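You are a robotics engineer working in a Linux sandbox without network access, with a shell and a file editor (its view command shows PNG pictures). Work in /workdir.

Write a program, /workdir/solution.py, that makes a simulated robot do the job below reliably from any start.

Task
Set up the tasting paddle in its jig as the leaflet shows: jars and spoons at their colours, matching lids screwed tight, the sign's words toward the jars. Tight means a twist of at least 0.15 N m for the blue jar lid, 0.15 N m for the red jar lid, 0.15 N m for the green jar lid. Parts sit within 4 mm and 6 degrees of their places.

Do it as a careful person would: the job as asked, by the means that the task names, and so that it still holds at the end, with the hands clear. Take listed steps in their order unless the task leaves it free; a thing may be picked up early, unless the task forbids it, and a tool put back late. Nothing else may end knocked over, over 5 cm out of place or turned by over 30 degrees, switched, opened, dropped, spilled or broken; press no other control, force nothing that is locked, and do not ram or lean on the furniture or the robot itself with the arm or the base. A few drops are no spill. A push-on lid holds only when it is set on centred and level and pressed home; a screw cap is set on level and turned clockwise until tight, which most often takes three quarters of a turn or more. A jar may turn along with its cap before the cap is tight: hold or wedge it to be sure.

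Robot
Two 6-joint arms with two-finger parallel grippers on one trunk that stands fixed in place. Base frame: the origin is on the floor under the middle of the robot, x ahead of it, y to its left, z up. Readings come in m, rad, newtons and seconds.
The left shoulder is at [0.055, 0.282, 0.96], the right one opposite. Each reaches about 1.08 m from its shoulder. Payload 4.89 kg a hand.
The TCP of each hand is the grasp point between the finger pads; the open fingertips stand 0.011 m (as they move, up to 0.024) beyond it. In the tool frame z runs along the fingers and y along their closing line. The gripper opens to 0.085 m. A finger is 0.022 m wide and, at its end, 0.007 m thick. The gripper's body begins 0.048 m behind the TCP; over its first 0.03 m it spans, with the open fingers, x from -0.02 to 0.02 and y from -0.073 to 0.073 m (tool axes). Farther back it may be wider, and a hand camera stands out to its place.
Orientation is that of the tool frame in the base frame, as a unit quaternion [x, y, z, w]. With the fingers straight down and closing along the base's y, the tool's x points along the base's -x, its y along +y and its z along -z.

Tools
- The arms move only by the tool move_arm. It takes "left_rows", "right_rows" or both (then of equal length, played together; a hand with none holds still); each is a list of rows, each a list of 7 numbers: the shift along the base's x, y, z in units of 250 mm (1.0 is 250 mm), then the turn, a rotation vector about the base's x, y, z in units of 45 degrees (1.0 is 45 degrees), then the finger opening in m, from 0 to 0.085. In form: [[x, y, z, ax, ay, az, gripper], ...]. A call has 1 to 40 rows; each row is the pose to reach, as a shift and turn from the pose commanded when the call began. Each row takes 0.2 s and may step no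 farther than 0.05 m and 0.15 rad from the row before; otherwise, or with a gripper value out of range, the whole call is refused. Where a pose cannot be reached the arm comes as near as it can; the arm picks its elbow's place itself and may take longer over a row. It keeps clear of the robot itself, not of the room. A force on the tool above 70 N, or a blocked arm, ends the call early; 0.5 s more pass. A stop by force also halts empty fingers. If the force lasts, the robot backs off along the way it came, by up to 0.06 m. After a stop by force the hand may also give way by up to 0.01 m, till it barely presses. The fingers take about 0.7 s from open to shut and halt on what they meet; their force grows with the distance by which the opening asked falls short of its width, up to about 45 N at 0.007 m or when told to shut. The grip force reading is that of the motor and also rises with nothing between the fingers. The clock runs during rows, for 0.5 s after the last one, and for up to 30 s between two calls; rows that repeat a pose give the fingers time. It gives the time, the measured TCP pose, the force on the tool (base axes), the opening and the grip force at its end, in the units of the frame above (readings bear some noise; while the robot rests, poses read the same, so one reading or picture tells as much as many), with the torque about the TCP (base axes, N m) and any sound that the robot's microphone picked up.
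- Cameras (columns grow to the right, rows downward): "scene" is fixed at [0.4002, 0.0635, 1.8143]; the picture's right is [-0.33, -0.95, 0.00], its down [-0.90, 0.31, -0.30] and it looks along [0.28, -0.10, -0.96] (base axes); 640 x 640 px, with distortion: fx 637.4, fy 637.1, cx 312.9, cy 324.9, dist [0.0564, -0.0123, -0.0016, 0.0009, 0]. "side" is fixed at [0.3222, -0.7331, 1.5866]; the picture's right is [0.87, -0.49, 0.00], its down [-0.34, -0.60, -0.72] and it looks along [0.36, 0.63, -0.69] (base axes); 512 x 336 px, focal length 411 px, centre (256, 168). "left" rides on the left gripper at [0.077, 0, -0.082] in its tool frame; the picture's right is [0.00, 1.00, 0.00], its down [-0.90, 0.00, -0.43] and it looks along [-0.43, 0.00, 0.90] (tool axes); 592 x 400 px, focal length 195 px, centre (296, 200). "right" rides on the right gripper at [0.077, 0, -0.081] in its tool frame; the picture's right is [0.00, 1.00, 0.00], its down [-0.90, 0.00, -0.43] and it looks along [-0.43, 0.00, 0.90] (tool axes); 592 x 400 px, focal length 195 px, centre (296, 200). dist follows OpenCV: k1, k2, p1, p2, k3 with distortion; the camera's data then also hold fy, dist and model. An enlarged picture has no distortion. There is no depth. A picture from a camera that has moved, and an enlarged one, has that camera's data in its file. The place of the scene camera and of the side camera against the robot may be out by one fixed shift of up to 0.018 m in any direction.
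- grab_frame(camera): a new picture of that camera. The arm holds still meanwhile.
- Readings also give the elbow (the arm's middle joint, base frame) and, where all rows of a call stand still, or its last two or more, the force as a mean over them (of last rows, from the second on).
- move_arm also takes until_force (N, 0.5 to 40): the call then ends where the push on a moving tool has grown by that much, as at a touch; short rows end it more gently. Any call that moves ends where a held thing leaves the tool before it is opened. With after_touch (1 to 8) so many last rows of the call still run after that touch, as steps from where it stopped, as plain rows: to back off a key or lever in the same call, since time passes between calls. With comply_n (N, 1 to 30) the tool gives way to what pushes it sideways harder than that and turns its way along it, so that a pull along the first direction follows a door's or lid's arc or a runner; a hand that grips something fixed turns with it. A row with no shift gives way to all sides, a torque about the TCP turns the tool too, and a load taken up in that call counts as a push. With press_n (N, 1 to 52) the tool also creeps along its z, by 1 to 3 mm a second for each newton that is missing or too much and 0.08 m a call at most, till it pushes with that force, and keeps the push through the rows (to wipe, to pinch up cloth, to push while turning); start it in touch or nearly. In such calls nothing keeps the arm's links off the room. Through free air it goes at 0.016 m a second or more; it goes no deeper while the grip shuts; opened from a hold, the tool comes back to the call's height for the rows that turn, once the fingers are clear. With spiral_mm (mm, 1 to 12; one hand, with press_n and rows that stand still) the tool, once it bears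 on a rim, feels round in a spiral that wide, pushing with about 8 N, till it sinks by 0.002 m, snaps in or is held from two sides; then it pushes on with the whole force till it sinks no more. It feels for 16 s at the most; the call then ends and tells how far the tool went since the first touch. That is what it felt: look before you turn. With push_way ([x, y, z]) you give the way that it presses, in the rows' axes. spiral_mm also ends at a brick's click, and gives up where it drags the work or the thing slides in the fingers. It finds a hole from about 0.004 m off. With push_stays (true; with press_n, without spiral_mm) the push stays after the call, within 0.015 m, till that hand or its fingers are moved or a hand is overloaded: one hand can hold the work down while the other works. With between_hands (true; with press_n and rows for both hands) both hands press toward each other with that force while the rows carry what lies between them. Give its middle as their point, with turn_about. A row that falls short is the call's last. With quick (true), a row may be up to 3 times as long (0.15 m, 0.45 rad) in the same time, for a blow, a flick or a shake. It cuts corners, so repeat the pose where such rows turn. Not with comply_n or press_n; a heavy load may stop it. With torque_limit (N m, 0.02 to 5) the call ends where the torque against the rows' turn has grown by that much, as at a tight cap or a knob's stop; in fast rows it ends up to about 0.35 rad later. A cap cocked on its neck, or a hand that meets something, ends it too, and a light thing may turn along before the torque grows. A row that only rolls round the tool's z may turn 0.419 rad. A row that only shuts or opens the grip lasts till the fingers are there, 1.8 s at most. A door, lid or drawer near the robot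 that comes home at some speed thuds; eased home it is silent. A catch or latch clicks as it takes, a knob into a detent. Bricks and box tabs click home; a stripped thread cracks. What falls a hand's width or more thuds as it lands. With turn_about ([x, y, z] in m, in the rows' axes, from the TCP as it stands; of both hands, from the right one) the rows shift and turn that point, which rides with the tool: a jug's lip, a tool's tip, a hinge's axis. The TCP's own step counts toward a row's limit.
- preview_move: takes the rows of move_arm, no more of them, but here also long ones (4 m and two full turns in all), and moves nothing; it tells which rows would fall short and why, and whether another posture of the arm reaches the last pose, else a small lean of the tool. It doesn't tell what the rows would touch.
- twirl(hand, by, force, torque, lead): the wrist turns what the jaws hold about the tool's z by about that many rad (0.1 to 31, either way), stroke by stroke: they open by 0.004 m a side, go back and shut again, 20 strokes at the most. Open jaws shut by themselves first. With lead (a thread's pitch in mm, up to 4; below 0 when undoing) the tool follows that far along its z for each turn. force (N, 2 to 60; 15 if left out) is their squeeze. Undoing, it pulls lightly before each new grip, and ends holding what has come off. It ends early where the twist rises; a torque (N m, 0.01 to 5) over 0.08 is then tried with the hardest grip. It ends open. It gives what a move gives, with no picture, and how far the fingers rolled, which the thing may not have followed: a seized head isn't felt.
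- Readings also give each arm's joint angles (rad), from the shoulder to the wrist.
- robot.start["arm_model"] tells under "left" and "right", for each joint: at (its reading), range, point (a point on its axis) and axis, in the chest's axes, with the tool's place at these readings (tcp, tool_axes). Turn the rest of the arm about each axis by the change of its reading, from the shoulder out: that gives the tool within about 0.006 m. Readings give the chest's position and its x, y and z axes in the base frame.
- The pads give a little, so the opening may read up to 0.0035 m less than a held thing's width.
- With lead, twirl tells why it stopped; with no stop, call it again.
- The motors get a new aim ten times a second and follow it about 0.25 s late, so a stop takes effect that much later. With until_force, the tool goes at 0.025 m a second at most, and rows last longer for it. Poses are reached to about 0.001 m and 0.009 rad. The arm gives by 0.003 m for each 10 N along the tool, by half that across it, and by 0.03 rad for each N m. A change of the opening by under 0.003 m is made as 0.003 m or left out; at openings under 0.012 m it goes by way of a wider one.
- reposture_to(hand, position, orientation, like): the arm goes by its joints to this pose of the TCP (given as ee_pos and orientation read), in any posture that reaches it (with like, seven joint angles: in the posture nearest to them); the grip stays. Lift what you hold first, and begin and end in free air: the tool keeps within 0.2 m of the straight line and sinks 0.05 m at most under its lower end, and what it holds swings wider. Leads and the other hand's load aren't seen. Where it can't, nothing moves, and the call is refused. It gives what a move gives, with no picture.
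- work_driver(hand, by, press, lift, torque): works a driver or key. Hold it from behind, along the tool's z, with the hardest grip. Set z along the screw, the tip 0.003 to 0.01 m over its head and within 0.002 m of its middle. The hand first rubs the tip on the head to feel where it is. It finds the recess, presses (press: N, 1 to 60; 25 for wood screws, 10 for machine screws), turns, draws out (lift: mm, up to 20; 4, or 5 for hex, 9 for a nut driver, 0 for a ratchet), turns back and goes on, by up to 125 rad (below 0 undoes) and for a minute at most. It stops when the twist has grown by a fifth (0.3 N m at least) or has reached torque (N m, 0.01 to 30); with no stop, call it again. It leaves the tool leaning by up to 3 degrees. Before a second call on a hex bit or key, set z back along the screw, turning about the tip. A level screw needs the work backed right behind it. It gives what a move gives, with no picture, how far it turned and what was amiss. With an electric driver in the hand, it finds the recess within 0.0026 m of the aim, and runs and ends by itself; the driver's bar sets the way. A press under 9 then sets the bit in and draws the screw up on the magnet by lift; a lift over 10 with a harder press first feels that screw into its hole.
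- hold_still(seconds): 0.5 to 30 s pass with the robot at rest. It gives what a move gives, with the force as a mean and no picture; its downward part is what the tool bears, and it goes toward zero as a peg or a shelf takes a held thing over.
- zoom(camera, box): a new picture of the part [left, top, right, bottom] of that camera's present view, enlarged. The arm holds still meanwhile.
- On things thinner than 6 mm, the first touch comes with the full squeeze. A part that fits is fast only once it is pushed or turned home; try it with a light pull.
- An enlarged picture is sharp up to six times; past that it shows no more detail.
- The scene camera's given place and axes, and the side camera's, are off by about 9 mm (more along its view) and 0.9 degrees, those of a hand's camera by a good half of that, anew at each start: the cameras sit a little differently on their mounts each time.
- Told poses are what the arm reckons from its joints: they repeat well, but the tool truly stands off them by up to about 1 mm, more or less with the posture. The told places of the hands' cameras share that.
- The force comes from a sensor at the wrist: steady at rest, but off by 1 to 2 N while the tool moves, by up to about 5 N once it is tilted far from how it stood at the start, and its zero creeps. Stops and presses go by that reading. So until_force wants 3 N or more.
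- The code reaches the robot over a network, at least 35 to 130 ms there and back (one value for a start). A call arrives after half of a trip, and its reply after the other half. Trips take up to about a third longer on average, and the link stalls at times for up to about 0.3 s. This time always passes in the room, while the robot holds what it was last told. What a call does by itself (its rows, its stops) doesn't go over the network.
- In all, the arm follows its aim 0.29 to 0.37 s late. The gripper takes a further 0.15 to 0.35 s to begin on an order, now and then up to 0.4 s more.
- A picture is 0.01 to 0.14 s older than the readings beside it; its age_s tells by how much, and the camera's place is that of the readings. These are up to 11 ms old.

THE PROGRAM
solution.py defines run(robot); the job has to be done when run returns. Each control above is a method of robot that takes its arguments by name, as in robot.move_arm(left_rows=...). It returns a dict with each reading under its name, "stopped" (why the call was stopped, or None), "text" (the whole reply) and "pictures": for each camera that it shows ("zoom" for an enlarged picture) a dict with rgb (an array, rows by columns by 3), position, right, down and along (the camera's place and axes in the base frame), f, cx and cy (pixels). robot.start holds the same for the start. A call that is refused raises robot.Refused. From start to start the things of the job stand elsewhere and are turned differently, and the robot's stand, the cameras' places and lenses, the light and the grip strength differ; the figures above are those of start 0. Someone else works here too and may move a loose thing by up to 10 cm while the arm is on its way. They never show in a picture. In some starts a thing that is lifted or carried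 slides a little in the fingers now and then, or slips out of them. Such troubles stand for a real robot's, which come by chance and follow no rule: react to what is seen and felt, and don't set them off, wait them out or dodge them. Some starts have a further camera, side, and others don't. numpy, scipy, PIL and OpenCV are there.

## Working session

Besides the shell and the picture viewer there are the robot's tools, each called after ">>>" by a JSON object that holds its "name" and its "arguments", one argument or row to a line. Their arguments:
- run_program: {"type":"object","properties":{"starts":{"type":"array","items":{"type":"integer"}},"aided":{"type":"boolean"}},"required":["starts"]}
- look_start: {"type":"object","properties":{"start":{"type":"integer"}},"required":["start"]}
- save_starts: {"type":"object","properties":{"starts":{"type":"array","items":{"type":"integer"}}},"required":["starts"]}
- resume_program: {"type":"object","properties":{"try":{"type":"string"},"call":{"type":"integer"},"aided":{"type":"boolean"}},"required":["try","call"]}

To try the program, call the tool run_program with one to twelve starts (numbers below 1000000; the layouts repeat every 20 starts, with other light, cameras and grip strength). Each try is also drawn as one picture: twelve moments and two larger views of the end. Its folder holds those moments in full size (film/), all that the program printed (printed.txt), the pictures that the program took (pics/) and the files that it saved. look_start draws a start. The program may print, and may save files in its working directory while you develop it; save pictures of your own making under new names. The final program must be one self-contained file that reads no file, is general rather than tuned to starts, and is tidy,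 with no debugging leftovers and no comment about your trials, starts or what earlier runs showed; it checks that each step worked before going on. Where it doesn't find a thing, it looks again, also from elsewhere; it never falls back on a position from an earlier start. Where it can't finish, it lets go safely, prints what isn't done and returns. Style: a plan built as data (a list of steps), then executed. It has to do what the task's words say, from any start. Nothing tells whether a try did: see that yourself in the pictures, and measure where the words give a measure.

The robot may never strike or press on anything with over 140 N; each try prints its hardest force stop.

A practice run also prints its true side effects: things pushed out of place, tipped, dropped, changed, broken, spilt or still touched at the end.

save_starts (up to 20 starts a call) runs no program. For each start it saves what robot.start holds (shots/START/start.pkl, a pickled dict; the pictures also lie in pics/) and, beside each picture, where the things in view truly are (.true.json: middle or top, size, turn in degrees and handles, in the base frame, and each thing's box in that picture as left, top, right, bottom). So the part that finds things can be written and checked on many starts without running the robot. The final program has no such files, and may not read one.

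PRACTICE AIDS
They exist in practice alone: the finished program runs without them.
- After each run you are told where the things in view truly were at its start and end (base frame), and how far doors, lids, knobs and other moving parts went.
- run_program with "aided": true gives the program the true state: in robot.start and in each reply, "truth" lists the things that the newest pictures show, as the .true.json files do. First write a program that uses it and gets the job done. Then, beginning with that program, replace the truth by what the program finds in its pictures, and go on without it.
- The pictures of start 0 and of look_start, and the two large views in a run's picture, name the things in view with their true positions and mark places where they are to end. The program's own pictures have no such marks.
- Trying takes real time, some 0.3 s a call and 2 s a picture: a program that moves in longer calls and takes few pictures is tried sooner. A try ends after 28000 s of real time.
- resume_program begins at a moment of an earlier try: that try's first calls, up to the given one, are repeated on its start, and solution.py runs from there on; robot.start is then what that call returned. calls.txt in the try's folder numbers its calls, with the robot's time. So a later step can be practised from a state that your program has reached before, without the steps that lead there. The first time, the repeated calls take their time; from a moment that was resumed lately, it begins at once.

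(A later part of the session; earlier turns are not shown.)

```bash
cd /workdir && wc -l src/*.py && cat build.sh && cat src/a_geometry.py src/b_arm.py
```

```text
  130 src/a_geometry.py
  181 src/b_arm.py
  206 src/c_view.py
  265 src/d_things.py
  181 src/e_bench.py
  182 src/f_moves.py
  379 src/g_job.py
   28 src/h_plan.py
 1552 total
#!/bin/bash
cd /workdir
if [ "$1" = final ]; then cat src/*.py > solution.py; else cat src/*.py dev_tail.py $1 > solution.py; fi
python -c "import ast;ast.parse(open('solution.py').read())" && wc -l solution.py
from collections import namedtuple
from functools import lru_cache
from itertools import islice, permutations, product

import cv2
import numpy as np
from scipy.spatial import ConvexHull
from scipy.spatial.transform import Rotation

DEG = np.pi / 180
X, Y, Z = np.eye(3)


class Trouble(Exception):
    """A step did not work out; the message says how."""


class DeadEnd(Trouble):
    """A trouble that trying again is unlikely to mend."""


# ---------------------------------------------------------------- geometry
# A pose is a 4 x 4 matrix. Lengths are in m and angles in rad.

def pose(place=(0, 0, 0), axes=None):
    matrix = np.eye(4)
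    matrix[:3, 3] = place
    if axes is not None:
        matrix[:3, :3] = axes
    return matrix


def shift(x=0.0, y=0.0, z=0.0):
    return pose((x, y, z))


def turn(vector):
    return pose(axes=cv2.Rodrigues(np.asarray(vector, float))[0])


def nudge(six):
    """The pose of a shift (first three numbers) and a rotation vector."""
    return pose(six[:3]) @ turn(six[3:])


def rotation_vector(axes):
    return Rotation.from_matrix(axes[:3, :3]).as_rotvec()


def carry(matrix, points):
    return np.asarray(points, float) @ matrix[:3, :3].T + matrix[:3, 3]


def inverse(matrix):
    return pose(-matrix[:3, 3] @ matrix[:3, :3], matrix[:3, :3].T)


def length(vector):
    return float(np.linalg.norm(vector))


def unit(vector):
    return vector / max(length(vector), 1e-12)


def tilt_of(matrix):
    return float(np.arccos(np.clip(matrix[2, 2], -1, 1)))


def yaw_of(matrix):
    return float(np.arctan2(matrix[1, 0] - matrix[0, 1], matrix[0, 0] + matrix[1, 1]))


def ring(radius, height, angles):
    return np.stack([radius * np.cos(angles), radius * np.sin(angles), np.full(len(angles), height)], 1)


def pointing(yaw=0.0, lean=0.0):
    """The tool pointing down, turned by yaw and leant about its closing line away from its camera."""
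    return turn(Z * yaw) @ turn(Y * (np.pi - lean))


def box(xs, ys, zs):
    return np.array(list(product(xs, ys, zs)), float)


def block(half_x, half_y, low, high):
    return box((-half_x, half_x), (-half_y, half_y), (low, high))


def drum(radius, low, high):
    return np.vstack([ring(radius / np.cos(15 * DEG), height, np.arange(12) * 30 * DEG) for height in (low, high)])


def skin(bodies, spacing):
    """Points spread over the faces of convex bodies."""
    points = []
    for corners in bodies:
        for a, b, c in corners[ConvexHull(corners).simplices]:
            count = int(max(length(a - b), length(b - c), length(c - a)) / spacing) + 1
            i, j = np.triu_indices(count + 1)
            points.append(a + np.outer(i, b - a) / count + np.outer(count - j, c - a) / count)
    points = np.vstack(bodies + points)
    thinned = np.unique(np.round(points / spacing), axis=0, return_index=True)[1]
    return np.vstack(bodies + [points[thinned]])


class Solids:
    """Convex bodies, each given by its corners."""

    def __init__(self, bodies):
        faces = [np.unique(ConvexHull(corners).equations.round(6), axis=0) for corners in bodies]
        self.firsts = np.cumsum([0] + [len(each) for each in faces[:-1]])
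        self.faces = np.vstack(faces).astype(np.float32)

    def heights(self, points):
        return self.faces[:, :3] @ np.asarray(points, np.float32).reshape(-1, 3).T + self.faces[:, 3:]

    def gap(self, points):
        """The least distance of the points from the bodies, on the safe side; below zero inside."""
        heights = self.heights(points)
        return float(min(each.max(0).min() for each in np.split(heights, self.firsts[1:])))

    def hide(self, eye, points, margin=0.0):
        """Which points the bodies hide from the eye."""
        near, far = self.heights(points) - margin, self.heights(eye) - margin
        crossing = near / np.where(near == far, 1e-9, near - far)
        enter = np.maximum.reduceat(np.where(near > 0, np.where(far > 0, 2, crossing), 0), self.firsts)
        leave = np.minimum.reduceat(np.where(far > 0, crossing, 1), self.firsts)
        return (enter < leave).any(0)


# ---------------------------------------------------------------- the arms

WIDE_OPEN = 0.085
FREE_JOINTS = [0, 1, 3, 4, 5, 6]


def fingertip(opening):
    """How far the fingertips stand beyond the TCP."""
    return float(np.sqrt(0.057 ** 2 - (opening / 2 - 0.0062) ** 2) - 0.033)


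def hand_pieces(opening):
    """The fingers, the gripper's body and its fittings as convex bodies in the tool's frame."""
    face, tip = opening / 2, fingertip(opening)
    elbow = 0.064 + 0.012 * opening / WIDE_OPEN
    pad = [(face, tip), (face + 0.007, tip), (face + 0.0135, tip - 0.006), (face + 0.0135, tip - 0.04), (face, tip - 0.04)]
    knuckle = [(face, tip - 0.04), (face + 0.031, tip - 0.044), (elbow, tip - 0.09), (elbow, -0.095), (0.004, -0.095)]
    fingers = [np.array([(x, y * side, z) for x in (-half, half) for y, z in profile])
               for half, profile in ((0.011, pad), (0.0195, knuckle)) for side in (-1, 1)]
    return fingers + [block(0.02, 0.03, -0.095, -0.048), drum(0.041, -0.2, -0.08),
                      box((-0.062, -0.035), (-0.02, 0.02), (-0.073, -0.12)),
                      box((0.03, 0.1), (-0.018, 0.018), (-0.078, -0.125))]


@lru_cache(maxsize=None)
def hand_points(millimetres):
    pieces = hand_pieces(millimetres / 1000)
    return np.vstack([skin(pieces[:2], 0.005), skin(pieces[2:], 0.011)])


class Arm:
    """One arm: its kinematics, its camera, the pose last asked of it and its moves."""

    def __init__(self, robot, side):
        self.robot, self.side = robot, side
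        self.sign = 1 if side == "left" else -1
        self.reading = robot.start
        self.model = {key: np.array(robot.start["arm_model"][side][key], float)
                      for key in ("at", "range", "point", "axis", "tcp", "tool_axes")}
        self.chest = pose(robot.start["chest position"], np.array(robot.start["chest axes"]).T)
        self.goal = self.measured
        self.grip = min(self.opening, WIDE_OPEN)
        self.lens = View(robot.start["pictures"][side])
        self.mount = inverse(self.goal) @ self.lens.pose
        self.mount_error, self.white = np.eye(4), np.ones(3)
        self.rest = shift(0.45, 0.5 * self.sign, 1.05) @ pointing()
        self.load = None        # the part in the fingers, and its pose in the tool's frame
        self.origin = None      # where that part was lifted from

    def read(self, name):
        return np.array(self.reading[f"{self.side}_{name}"], float)

    @property
    def measured(self):
        return pose(self.read("ee_pos"), Rotation.from_quat(self.read("orientation")).as_matrix())

    @property
    def opening(self):
        return float(self.read("opening"))

    @property
    def joints(self):
        return self.read("joint angles")

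    def forward(self, joints):
        """The tool's pose, and a point on and the direction of each joint's axis."""
        link, points, axes = self.chest, [], []
        for point, axis, angle in zip(self.model["point"], self.model["axis"], joints - self.model["at"]):
            points.append(carry(link, point))
            axes.append(link[:3, :3] @ axis)
            step = turn(axis * angle)
            step[:3, 3] = point - step[:3, :3] @ point
            link = link @ step
        return link @ pose(self.model["tcp"], self.model["tool_axes"].T), np.array(points), np.array(axes)

    def solve(self, target, spare=0.35):
        """Joint angles for a tool pose, with some angle to spare before elbow or wrist are straight, or None."""
        joints = self.model["at"].copy()
        joints[6] = joints[0] + self.sign * yaw_of(target @ inverse(pointing()))
        for _ in range(14):
            tool, points, axes = self.forward(joints)
            miss = np.r_[target[:3, 3] - tool[:3, 3], rotation_vector(target @ inverse(tool))]
            if length(miss) < 5e-4:
                low, high = self.model["range"][FREE_JOINTS].T
                inside = np.all((joints[FREE_JOINTS] > low + 0.1) & (joints[FREE_JOINTS] < high - 0.1))
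                return joints if inside and joints[3] > spare and np.sin(joints[5]) > spare else None
            jacobian = np.vstack([np.cross(axes, tool[:3, 3] - points).T, axes.T])[:, FREE_JOINTS]
            step = np.linalg.solve(jacobian.T @ jacobian + 1e-4 * np.eye(6), jacobian.T @ miss)
            joints[FREE_JOINTS] += step * min(1.0, 0.6 / np.abs(step).max())
            joints[3] = max(joints[3], 0.1)
        return None

    def spine(self, joints):
        """Points along the middle of the links, from the elbow to the gripper."""
        tool, points, _ = self.forward(joints)
        corners = [*points[3:6], carry(tool, -0.242 * Z), carry(tool, -0.15 * Z)]
        return np.vstack([np.linspace(start, end, int(length(end - start) / 0.04) + 2)
                          for start, end in zip(corners, corners[1:])])

    def points(self, opening=None):
        """Points on the hand and on what it holds, in the tool's frame."""
        points = hand_points(round(1000 * (self.opening if opening is None else opening)))
        return points if self.load is None else np.vstack([points, carry(self.load[1], self.load[0].points)])

    def aim(self, target, yaw, slant, distance):
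        """The tool pose in which the camera looks at a point, at a slant from above, with the fingers out of the way."""
        sight = self.mount[:3, :3] @ unit(np.array([0, -0.25, 1]))
        tool = pointing(yaw, slant - np.arctan2(-sight[0], sight[2]))
        return pose(target - tool[:3, :3] @ (self.mount[:3, 3] + sight * distance)) @ tool

    def look(self, target, radius):
        """An enlarged picture of what lies within a radius of a point."""
        local = carry(inverse(self.goal @ self.mount @ self.mount_error), target)
        half = self.lens.size / 2 * np.clip(2 * radius * self.lens.focal[1] / local[2] / self.lens.size[1], 1 / 6, 1)
        middle = np.clip(self.lens.pixels(local), half, self.lens.size - half)
        reply = self.robot.zoom(camera=self.side, box=[int(round(k)) for k in (*(middle - half), *(middle + half))])
        view = View(reply["pictures"]["zoom"], self.mount_error, self.white)
        view.hands = [carry(self.goal, piece) for piece in hand_pieces(self.opening)[:5]]
        return view

    def rows(self, poses):
        """Poses as the rows of a call."""
        rows, last = [], np.zeros(3)
        for each in poses:
            spin = rotation_vector(each[:3, :3] @ self.goal[:3, :3].T)
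            other = spin - 2 * np.pi * unit(spin)
            last = other if length(other - last) < length(spin - last) else spin
            rows.append([*((each[:3, 3] - self.goal[:3, 3]) / 0.25).tolist(), *(last / (45 * DEG)).tolist(), self.grip])
        return {f"{self.side}_rows": rows}

    def can_play(self, poses):
        """Whether the robot can follow the poses without falling short or meeting itself."""
        some = [poses[k] for k in np.linspace(0, len(poses) - 1, min(len(poses), 40)).round().astype(int)]
        return "every row is in reach" in self.robot.preview_move(**self.rows(some))["text"]

    def play(self, poses, **options):
        """Follow the poses. Gives the reason of an early stop, or None."""
        for first in range(0, len(poses), 40):
            batch = poses[first:first + 40]
            self.reading = self.robot.move_arm(**self.rows(batch), **options)
            stopped, self.goal = self.reading["stopped"], batch[-1].copy()
            if "press_n" in options:
                self.goal[2, 3] = self.measured[2, 3]
            miss = inverse(self.goal) @ self.measured
            astray = length(miss[:3, 3]) > 0.015
            off = length(miss[:3, 3]) > 0.0015 or length(rotation_vector(miss)) > 0.8 * DEG
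            if stopped or astray or off and "press_n" not in options:
                self.goal = self.measured
            if stopped or astray:
                return stopped or "the arm fell short"
        return None

    @staticmethod
    def line(start, end, step=0.035, angle_step=0.11):
        """Poses from start to end that begin and end gently and turn the way the wrist allows."""
        down = inverse(pointing())
        yaws = [yaw_of(each @ down) for each in (start, end)]
        leans = [turn(-Z * yaw) @ pose(axes=each[:3, :3]) for yaw, each in zip(yaws, (start, end))]
        between = rotation_vector(leans[1] @ inverse(leans[0]))
        way = end[:3, 3] - start[:3, 3]
        span = max(length(way) / step, (abs(yaws[1] - yaws[0]) + length(between)) / angle_step)
        count = int(np.ceil(1.25 * span)) + 1
        speeds = np.minimum(1, np.minimum(np.arange(1, count + 1), np.arange(count, 0, -1)) / max(1, count / 5))
        return [pose(start[:3, 3] + way * t) @ turn(Z * (yaws[0] + (yaws[1] - yaws[0]) * t)) @ turn(between * t) @ leans[0]
                for t in np.cumsum(speeds) / speeds.sum()]

    def go(self, end, step=0.035, **options):
        poses = self.line(self.goal, end, step)
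        return self.play(poses + poses[-1:], **options)

        if abs(opening - self.grip) > 1e-4:
            self.grip = float(opening)
            self.play([self.goal] * 2)

    def close_on(self, width):
        """Shut the fingers. Gives whether they hold something of that width."""
        self.set_grip(0.0)
        return abs(self.opening - width) < min(0.005, 0.6 * width)
```

```bash
cd /workdir && cat src/c_view.py src/d_things.py
```

```text
# ---------------------------------------------------------------- pictures

COLOUR_LEVELS = {"blue": 0.17, "red": 0.45, "green": 0.09}      # from here on a pixel shows the colour
RANGES = {"blue": (-0.2, 0.55), "red": (-0.1, 0.85), "green": (-0.35, 0.5), "amber": (-0.1, 0.8)}
EITHER_WAY = "shade"        # the map of edges that may be darker or lighter inside


class View:
    """A picture with its camera's pose and lens, and maps of how well each pixel shows a colour."""

    def __init__(self, picture, mount_error=None, white=(1.0, 1.0, 1.0)):
        self.rgb, self.white = picture["rgb"], np.float32(white)
        self.size = np.array(self.rgb.shape[1::-1])
        axes = np.stack([picture[name] for name in ("right", "down", "along")], 1)
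        self.told = pose(picture["position"], Rotation.from_matrix(axes).as_matrix())
        self.pose = self.told if mount_error is None else self.told @ mount_error
        self.focal = np.array([picture["f"], picture.get("fy") or picture["f"]], float)
        self.centre = np.array([picture["cx"], picture["cy"]], float) - 0.5
        self.dist = picture.get("dist")
        self.hands = []
        self.screen = None
        self.maps = {}

    @property
    def eye(self):
        return self.pose[:3, 3]

    def pixels(self, local):
        """Where points given in the camera's frame show."""
        flat = local[..., :2] / np.maximum(local[..., 2:], 1e-3)
        if self.dist is not None:
            k1, k2, p1, p2, k3 = self.dist
            x, y = np.moveaxis(np.clip(flat, -1.5, 1.5), -1, 0)
            r2 = x * x + y * y
            radial = 1 + r2 * (k1 + r2 * (k2 + r2 * k3))
            flat = np.stack([x * radial + 2 * p1 * x * y + p2 * (r2 + 2 * x * x),
                             y * radial + p1 * (r2 + 2 * y * y) + 2 * p2 * x * y], -1)
        return flat * self.focal + self.centre

    def project(self, points):
        return self.pixels(carry(inverse(self.pose), points))

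    def on_level(self, pixels, height):
        """The points at a height that pixels look at."""
        wanted = np.asarray(pixels, float)
        local = np.concatenate([(wanted - self.centre) / self.focal, np.ones(wanted.shape[:-1] + (1,))], -1)
        for _ in range(4):
            local[..., :2] += (wanted - self.pixels(local)) / self.focal
        rays = local @ self.pose[:3, :3].T
        return self.eye + rays * ((height - self.eye[2]) / np.minimum(rays[..., 2:], -1e-3))

    def frames(self, pixels):
        return np.all((pixels >= 1) & (pixels <= self.size - 2), -1)

    def sees(self, points):
        seen = self.frames(self.project(points))
        return seen if self.screen is None else seen & ~self.screen.hide(self.eye, points)

    def map(self, name):
        """Maps built from ratios of the colour channels, so that shadows leave them nearly alone."""
        if not self.maps:
            smooth = cv2.GaussianBlur(self.rgb.astype(np.float32) / self.white, (0, 0), 0.8)
            red, green, blue = cv2.split(np.log(smooth + 8))
            hues = {"blue": np.minimum(blue - red, 2 * (blue - green)),
                    "green": np.minimum(green - red, 2 * (green - blue)),
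                    "red": red - green - np.maximum(green - blue, 0),
                    "amber": np.minimum(green - blue, 2 * (red - green))}
            self.maps = {hue: np.clip(values, *RANGES[hue]) for hue, values in hues.items()}
            self.maps["dark"] = self.maps[EITHER_WAY] = -(red + green + blue) / 3
        return self.maps[name]

    def sample(self, name, pixels):
        return cv2.remap(self.map(name), pixels.astype(np.float32), None, cv2.INTER_LINEAR,
                         borderMode=cv2.BORDER_REPLICATE)

    def blobs(self, colour, height, known=None):
        """The middle pixel and the area (m2) of each patch of a colour that the known solids don't cover."""
        mask = cv2.GaussianBlur(self.map(colour), (0, 0), 1.0) > COLOUR_LEVELS[colour]
        if known is not None:
            for first in range(0, len(rows), 5000):
                r, c = rows[first:first + 5000], columns[first:first + 5000]
                mask[r, c] = ~known.hide(self.eye, self.on_level(np.stack([c, r], 1), height - 0.03), 0.004)
        scale = length(self.on_level(self.size / 2, height) - self.eye) / self.focal[0]
        kernel = np.ones((2 * int(0.002 / scale) + 3,) * 2, np.uint8)
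        mask = cv2.morphologyEx(mask.astype(np.uint8), cv2.MORPH_CLOSE, kernel)
        _, _, sizes, middles = cv2.connectedComponentsWithStats(mask)
        depths = carry(inverse(self.pose), self.on_level(middles[1:], height))[:, 2]
        areas = sizes[1:, cv2.CC_STAT_AREA] * (depths / self.focal[0]) ** 2
        return [(middles[1 + k], areas[k]) for k in np.argsort(-areas) if areas[k] > 4e-5]


class Outline:
    """Points along a thing's edges, with the edge's direction, the way out, and the map that drops there."""

    def __init__(self):
        self.channels = np.zeros(0, "U6")
        self.points = self.along = self.outward = np.zeros((0, 3))

    def add(self, channel, points, along, outward):
        self.channels = np.append(self.channels, [channel] * len(points))
        self.points = np.vstack([self.points, points])
        self.along = np.vstack([self.along, np.broadcast_to(along, points.shape)])
        self.outward = np.vstack([self.outward, np.broadcast_to(outward, points.shape)])

    def segment(self, channel, start, end, outward, spacing=0.003):
        start, end = np.array(start, float), np.array(end, float)
        count = max(2, round(length(end - start) / spacing))
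        parts = (np.arange(count) + 1) / (count + 1)
        self.add(channel, start + np.outer(parts, end - start), unit(end - start), outward)

    def rectangle(self, channel, middle, half_a, half_b):
        for along, out in ((half_a, half_b), (half_a, -half_b), (half_b, half_a), (half_b, -half_a)):
            self.segment(channel, middle + out - along, middle + out + along, unit(out))

    def arc(self, channel, radius, height, angles, outward):
        """outward: the radial and the axial part of the way out."""
        radial = ring(1, 0, angles)
        self.add(channel, ring(radius, height, angles), np.cross(Z, radial), outward[0] * radial + outward[1] * Z)

    def flanks(self, channel, radius, low, high, eye):
        """The two straight edges with which a cylinder shows to the eye."""
        facing, half = facing_side(radius, eye)
        for point in ring(radius, 0, np.array([facing - half, facing + half])):
            self.segment(channel, point + Z * low, point + Z * high, unit(point), 0.002)


def facing_side(radius, eye):
    """The middle and half the width, as angles, of a cylinder's side that faces the eye."""
    return np.arctan2(eye[1], eye[0]), np.arccos(radius / max(length(eye[:2]), radius))


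def trace(view, outline, placed):
    """The outline's points in sight: their maps, places, pixels, ways out in the picture and m per pixel."""
    seen = view.sees(carry(view.pose @ placed, outline.points))
    local = carry(placed, outline.points[seen])
    spots = view.pixels(local)
    tangents, ways_out = (view.pixels(local + 1e-4 * way[seen] @ placed[:3, :3].T) - spots
                          for way in (outline.along, outline.outward))
    normals = tangents[:, ::-1] * [1, -1] / np.maximum(np.linalg.norm(tangents, axis=1, keepdims=True), 1e-9)
    normals *= np.where(np.sum(normals * ways_out, 1) < 0, -1, 1)[:, None]
    return outline.channels[seen], outline.points[seen], spots, normals, np.maximum(local[:, 2], 0.02) / view.focal[0]


def contrast(view, model, where, shifts):
    """For each shift of a thing from a pose, how much more of its colour lies inside its outline than outside."""
    placed = inverse(view.pose) @ where
    channels, _, spots, normals, scales = trace(view, model.outline(inverse(placed)[:3, 3]), placed)
    moves = view.project(where[:3, 3] + shifts) - view.project(where[:3, 3])
    across = normals * 0.002 / scales[:, None]
    total = np.zeros(len(shifts))
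    for channel in set(channels) - {EITHER_WAY}:
        inside, outside = (view.sample(channel, (spots + way)[channels == channel][:, None] + moves) for way in (-across, across))
        total += (inside - outside).sum(0) / RANGES[channel][1]
    return total / max(len(spots), 20)


def match_edges(view, outline, placed, reach):
    """For each outline point in sight, the edge found within reach (m) across it."""
    channels, points, spots, normals, scales = trace(view, outline, placed)
    span = max(3.0, reach * view.focal[0] / max(placed[2, 3], 0.05))
    steps = np.arange(-int(span) - 2, int(span) + 3)
    lines = spots[:, None] + steps[:, None] * normals[:, None]
    profiles = np.zeros(lines.shape[:2])
    for channel in set(channels):
        profiles[channels == channel] = view.sample(channel, lines[channels == channel])
    drops = (profiles[:, :-4] + profiles[:, 1:-3] - profiles[:, 3:-1] - profiles[:, 4:]) / 2
    drops = np.where((channels == EITHER_WAY)[:, None], np.abs(drops), drops)
    steps = steps[2:-2]
    merit = np.minimum(drops, 0.3 + 0.3 * drops) * np.exp(-(steps / span) ** 2)
    best = np.clip(np.argmax(merit, 1), 1, len(steps) - 2)
    before, peak, after = (drops[np.arange(len(best)), best + k] for k in (-1, 0, 1))
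    offsets = steps[best] + np.clip((after - before) / np.maximum(2 * (2 * peak - before - after), 1e-6), -1, 1)
    return {"points": points, "targets": spots + offsets[:, None] * normals, "normals": normals,
            "scales": scales, "weights": np.clip((peak - 0.04) / 0.12, 0, 1)}


def fit_edges(views, outline_for, placing, spreads, reaches):
    """Fit a model's edges to pictures, in each of which all edges may also lie a little too far out or in.

    placing(numbers) gives the model's pose in each view's camera frame, and spreads how far each number may
    be from zero. Gives the numbers, and for each view the share of the points in sight that met an edge.
    """
    count = len(spreads)
    spreads = np.r_[spreads, [0.15 / view.focal[0] for view in views]]
    numbers = np.zeros(len(spreads))

    def misses(trial):
        return [np.sum((view.pixels(carry(placed, m["points"])) - m["targets"]) * m["normals"], 1) * m["scales"] + swell
                for view, placed, m, swell in zip(views, placing(trial[:count]), matches, trial[count:])]

    for reach in reaches:
        matches = [match_edges(view, outline_for(inverse(placed)[:3, 3]), placed, reach)
                   for view, placed in zip(views, placing(numbers[:count]))]
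        trust = np.concatenate([m["weights"] for m in matches])
        now = np.concatenate(misses(numbers))
        slopes = np.stack([np.concatenate(misses(numbers + 1e-6 * e)) - now for e in np.eye(len(numbers))], 1) / 1e-6
        for limit in (1.2 * reach, 0.9 * reach, 0.7 * reach, 0.5 * reach):
            weights = trust * np.clip(1 - (now / limit) ** 2, 0, 1) ** 2 / (0.7 * reach) ** 2
            step = -np.linalg.solve(slopes.T @ (slopes * weights[:, None]) + np.diag(spreads ** -2),
                                    slopes.T @ (weights * now) + numbers / spreads ** 2)
            numbers, now = numbers + step, now + slopes @ step
    met = [(np.abs(miss) < np.maximum(0.0006, m["scales"])) & (m["weights"] > 0.25) for miss, m in zip(misses(numbers), matches)]
    return numbers[:count], [each.sum() / max(len(each), 20) for each in met]


# ---------------------------------------------------------------- the things

PADDLE_LEVEL = 0.774                            # about the height of the paddle's top
TABLE, BOARD, SEAT = -0.034, -0.026, -0.016     # the table, the board and the seats' floors, from that top
JAR_TOP = 0.036                                 # of a seated jar, with or without its lid
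ROW_PITCH, LABEL_X = 0.078, -0.0513
ALL_ROUND = np.arange(-180, 180, 15) * DEG
UPSIDE_DOWN = turn(Y * np.pi)


class Paddle:
    """The paddle. Its frame sits in the middle of its top, with the labels toward -x."""

    def __init__(self, where, colours):
        self.pose = where
        self.rows = dict(zip(colours, (ROW_PITCH, 0.0, -ROW_PITCH)))

    @classmethod
    def find(cls, view):
        """Look for three labels of different colours in a row."""
        spots = {colour: [view.on_level(middle, PADDLE_LEVEL) for middle, area in view.blobs(colour, PADDLE_LEVEL)
                          if 2e-4 < area < 1.6e-3] for colour in COLOUR_LEVELS}
        best, found = 0.02, None
        for colours in permutations(COLOUR_LEVELS):
            for left, middle, right in product(*(spots[colour] for colour in colours)):
                way = unit(left - right)
                misfit = length(left - middle - ROW_PITCH * way) + length(middle - right - ROW_PITCH * way)
                if misfit < best and way[1] > 0:
                    where = pose((left + middle + right) / 3, np.stack([np.cross(way, Z), way, Z], 1)) @ shift(-LABEL_X)
                    best, found = misfit, cls(where, colours)
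        return found

    def at(self, x, y, z):
        return carry(self.pose, (x, y, z))

    def white(self, view):
        """The colour cast with which a view shows the white board in front of the paddle."""
        spots = view.project(carry(self.pose, box(np.linspace(-0.15, -0.09, 5), np.linspace(-0.15, 0.15, 15), (BOARD,))))
        columns, rows = spots[view.frames(spots)].astype(int).T
        shades = view.rgb[rows, columns] + 1.0
        return shades / shades.mean(1, keepdims=True)

    def outline(self, eye):
        edges = Outline()
        for colour, y in self.rows.items():
            edges.rectangle(colour, np.array([LABEL_X, y, 0]), X * 0.0075, Y * 0.031)
            edges.rectangle(colour, np.array([0.0105, y - 0.034, 0]), X * 0.0025, Y * 0.007)
            edges.rectangle("dark", np.array([0.018, y - 0.034, 0]), X * 0.003, Y * 0.0065)
        edges.rectangle("dark", np.array([0.048, 0, 0]), X * 0.003, Y * 0.0455)
        for out, half, run in ((X, 0.065, Y * 0.115), (-X, 0.065, Y * 0.115), (Y, 0.135, X * 0.045), (-Y, 0.135, X * 0.045)):
            if eye @ out < half:
                edges.segment("dark", out * half - run, out * half + run, out, 0.006)
        return edges

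    def patches(self, colour):
        """The label and the tag of a colour."""
        y = self.rows[colour]
        return [carry(self.pose @ shift(LABEL_X, y), block(0.0075, 0.031, -0.001, 0)),
                carry(self.pose @ shift(0.0105, y - 0.034), block(0.0025, 0.007, -0.001, 0))]

    def bodies(self):
        """The paddle and its jig."""
        return [carry(self.pose, each) for each in (block(0.065, 0.135, TABLE, 0), block(0.075, 0.145, TABLE, -0.01))]

    def ground(self, point):
        """The height of the paddle, the board or the table under a point."""
        x, y, _ = carry(inverse(self.pose), point)
        on_paddle, on_board = abs(x) < 0.065 and abs(y) < 0.135, -0.195 < x < 0.125 and abs(y) < 0.37
        return self.pose[2, 3] + (0 if on_paddle else BOARD if on_board else TABLE)

    def surroundings(self):
        """The board, the table, and the space in which the leaflet stands."""
        leaflet = np.vstack([box((0.135, 0.5), (-0.4, 0.4), (TABLE,)), box((0.21, 0.5), (-0.4, 0.4), (0.25,))])
        return [carry(self.pose, each) for each in (box((-0.185, 0.115), (-0.36, 0.36), (TABLE, BOARD)),
                                                    box((-0.26, 0.6), (-1, 1), (-0.1, TABLE)), leaflet)]


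def tipped(height, tilt, every):
    """Ways of resting, tilted toward all sides, with the middle at a height above the board."""
    return [turn(Z * yaw) @ shift(z=height) @ turn(Y * tilt) for yaw in ALL_ROUND[::every]]


def sideways(height):
    """Lying with the top toward the right, and toward the left."""
    return tipped(height, 90 * DEG, 6)[1::2]


class Part:
    """A loose part. Its frame sits in its middle, with z upward once it is in place."""

    good_fit = 0.58     # the share of its outline that must show
    turns = [0.0]       # about its z, that leave it the same
    stances = []        # in which it can be left on the board
    holder = None       # in which it stands at first
    sink = -SEAT        # how deep it goes into its seat

    def __init__(self, colour):
        self.colour = colour
        self.name = f"{colour} {type(self).__name__.lower()}"
        self.pose = self.last_seen = None
        self.seated = False
        self.taken = []     # the arms and grasps with which it has been taken so far
        self.points = skin(self.pieces, 0.006)

    def lose(self, where=None):
        """Note that the part is no longer where it was last seen."""
        self.last_seen, self.pose = (self.pose if where is None else where)[:3, 3], None

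    def bodies(self, where=None):
        return [carry(self.pose if where is None else where, piece) for piece in self.pieces]


def grasp(yaw, lean, width, lowest):
    """The tool's pose over an origin, with the fingers reaching down to a given height."""
    pivot = lowest + 0.008 * np.cos(lean) + 0.011 * abs(np.sin(lean))
    return shift(z=pivot) @ pointing(yaw, lean) @ shift(z=0.008 - fingertip(width))


class RoundPart(Part):
    turns = ALL_ROUND
    headroom = 0.05     # how much higher the hand must be able to reach with it

    def grasps(self):
        """Tool poses in the part's frame, each with its width and cost: from the top, then from the bottom."""
        for lean in self.leans:
            yield grasp(0, lean * DEG, self.width, self.lowest), self.width, abs(lean) / 15
        for lean in (45, -45):
            yield UPSIDE_DOWN @ grasp(0, lean * DEG, self.width, self.lowest), self.width, 6

    def seat(self, paddle):
        return paddle.pose @ shift(-0.0162, paddle.rows[self.colour], self.seat_height)

    @staticmethod
    def tidy(where):
        """The same place and axis with y level; what stands nearly flat stands flat."""
        if np.sin(tilt_of(where)) < np.sin(7 * DEG):
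            return pose(where[:3, 3]) @ (np.eye(4) if where[2, 2] > 0 else UPSIDE_DOWN)
        axis = where[:3, 2]
        level = unit(np.cross(Z, axis))
        return pose(where[:3, 3], np.stack([np.cross(level, axis), level, axis], 1))


class Jar(RoundPart):
    pieces = [drum(0.022, -0.025, 0.025)]
    width, half_height, seat_height, good_fit = 0.044, 0.025, SEAT + 0.025, 0.55
    stances = [shift(z=0.025)] + sideways(0.022)
    rests = [shift(z=0.025), shift(z=0.017)] + tipped(0.022, 17 * DEG, 3) + tipped(0.018, 90 * DEG, 1)
    lowest, leans = -0.003, (0, 10, -10, 20, -20, 30, -30, 45, -45, 55, -55, 90, -90)
    band = (-0.0074, 0.0092)
    top, bottom = (0.0173, 0.0232), (0.02, -0.0228)     # radius and height of the ends of its filling

    def outline(self, eye):
        edges = Outline()
        facing, half = facing_side(0.022, eye)
        front = facing + np.linspace(-0.85, 0.85, 21) * half
        edges.arc(self.colour, 0.022, self.band[0], front, (0, -1))
        edges.arc(self.colour, 0.022, self.band[1], front, (0, 1))
        edges.flanks(self.colour, 0.022, *self.band, eye)
        if abs(eye[2]) > 0.04:
            end, out = self.top if eye[2] > 0 else self.bottom, (1, np.sign(eye[2]))
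            edges.arc("amber", *end, facing + np.pi + np.linspace(-1.3, 1.3, 13), out)
            edges.arc(EITHER_WAY, *end, facing + np.linspace(-1.9, 1.9, 21), out)
        if abs(eye[2]) < 0.7 * length(eye[:2]):
            edges.flanks("amber", self.top[0], 0.016, 0.023, eye)
            edges.flanks("amber", self.bottom[0], -0.02, -0.01, eye)
        return edges


class Lid(RoundPart):
    pieces = [drum(0.023, -0.007, 0.007)]
    width, half_height, seat_height, sink = 0.046, 0.007, SEAT + 0.051, 0.0
    stances = [shift(z=0.007)] + sideways(0.023)
    rests = [shift(z=0.007), shift(z=-0.001)] + tipped(0.005, 18 * DEG, 3) + tipped(0.023, 90 * DEG, 2)
    lowest, leans = -0.004, (0, 10, -10, 20, -20, 30, -30, 45, -45)
    top, shoulder, rim, mouth, floor = (0.021, 0.007), (0.0227, 0.0052), (0.0227, -0.0071), (0.0195, -0.0071), (0.0195, 0.004)

    def outline(self, eye):
        edges = Outline()
        facing, half = facing_side(0.0227, eye)
        back, steep, up = facing + np.pi, length(eye[:2]) < abs(eye[2]), np.sign(eye[2])
        near, far = (self.shoulder, self.rim) if up > 0 else (self.rim, self.shoulder)
        edges.arc(self.colour, *(self.top if up > 0 and not steep else near),
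                  back + np.linspace(-0.7, 0.7, 23) * (np.pi - half), (1, up))
        edges.arc(self.colour, *near, back + np.array([-0.95, -0.87, 0.87, 0.95]) * (np.pi - half), (1, up))
        if half > 0.5:
            edges.arc(self.colour, *far, facing + np.linspace(-0.9, 0.9, 25) * half, (1, -up))
            edges.flanks(self.colour, 0.0227, -0.007, 0.005, eye)
        if eye[2] > 0.04:
            edges.arc(EITHER_WAY, *self.top, facing + np.linspace(-1.0, 1.0, 13), (1, 1))
        if eye[2] < -0.04:
            for circle in (self.mouth, self.floor):
                edges.arc(EITHER_WAY, *circle, back + np.linspace(-0.9, 0.9, 11), (1, 0))
        return edges


class FlatPart(Part):
    headroom = 0.12

    def grasps(self):
        """Tool poses in the part's frame, each with its width and cost: by the faces, from the top."""
        for lean, yaw in product((0, 10, -10, 20, -20, 30, -30, 40, -40, 50, -50), (90, -90)):
            yield grasp(yaw * DEG, lean * DEG, self.width, self.lowest), self.width, abs(lean) / 15

    @staticmethod
    def tidy(where):
        return where


class Spoon(FlatPart):
    bowl = [(0.0036, 0.0495), (0.0091, 0.042), (0.012, 0.031), (0.0092, 0.021)]
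    pieces = [block(0.0025, 0.006, -0.0495, 0.02),
              np.array([(x, y * side, z) for y, z in bowl for side in (-1, 1) for x in (-0.0025, 0.0025)])]
    holder = block(0.016, 0.031, -0.0495, -0.0315)
    width, half_height, lowest = 0.006, 0.0495, 0.017
    stances = sideways(0.003)
    rests = [shift(z=0.0495)] + tipped(0.002, 90 * DEG, 1)

    def grasps(self):
        """By the faces, or by the handle's edges if it lies."""
        yield from super().grasps()
        for yaw, lean, cost in ((0, -45, 4), (0, -35, 5), (0, 0, 4), (180, 0, 4)):
            yield shift(z=0.007) @ turn(-Y * 90 * DEG) @ grasp(yaw * DEG, lean * DEG, 0.012, -0.001), 0.012, cost

    def seat(self, paddle):
        return paddle.pose @ shift(0.018, paddle.rows[self.colour] - 0.034, SEAT + self.half_height)

    def outline(self, eye):
        edges = Outline()
        for sx, sy in product((-1, 1), repeat=2):
            if (sx * eye[0] > 0.0025) != (sy * eye[1] > 0.006):
                corner = np.array([0.0025 * sx, 0.006 * sy, 0])
                edges.segment(self.colour, corner - Z * 0.0495, corner + Z * 0.016, (sx, sy, 0))
        for out, half, run in ((X, 0.0025, Y * 0.006), (-X, 0.0025, Y * 0.006), (Y, 0.006, X * 0.0025), (-Y, 0.006, X * 0.0025)):
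            if (eye @ out > half) != (eye[2] < -0.0495):
                middle = out * half - Z * 0.0495
                edges.segment(self.colour, middle - run, middle + run, out - Z, 0.002)
        if abs(eye[0]) > 0.4 * length(eye):
            rim = np.array([(0, -y, z) for y, z in self.bowl[::-1]] + [(0, y, z) for y, z in self.bowl])
            for start, end in zip(rim, rim[1:]):
                edges.segment(self.colour, start, end, np.cross(X, end - start), 0.002)
        return edges


class Sign(FlatPart):
    """Its print is on the side toward -x."""

    pieces = [block(0.0025, 0.045, -0.0525, 0.0525)]
    holder = block(0.016, 0.066, -0.0525, -0.0345)
    width, half_height, lowest = 0.005, 0.0525, 0.022
    rests = tipped(0.0525, 0, 1) + tipped(0.002, 90 * DEG, 1)

    def __init__(self):
        super().__init__("red")
        self.name = "sign"

    def seat(self, paddle):
        return paddle.pose @ shift(0.048, 0, SEAT + self.half_height)

    def outline(self, eye):
        edges = Outline()
        if -eye[0] > 0.15 * length(eye):
            edges.rectangle("red", np.array([-0.0026, 0, 0.0167]), Y * 0.042, Z * 0.0326)
        return edges
```

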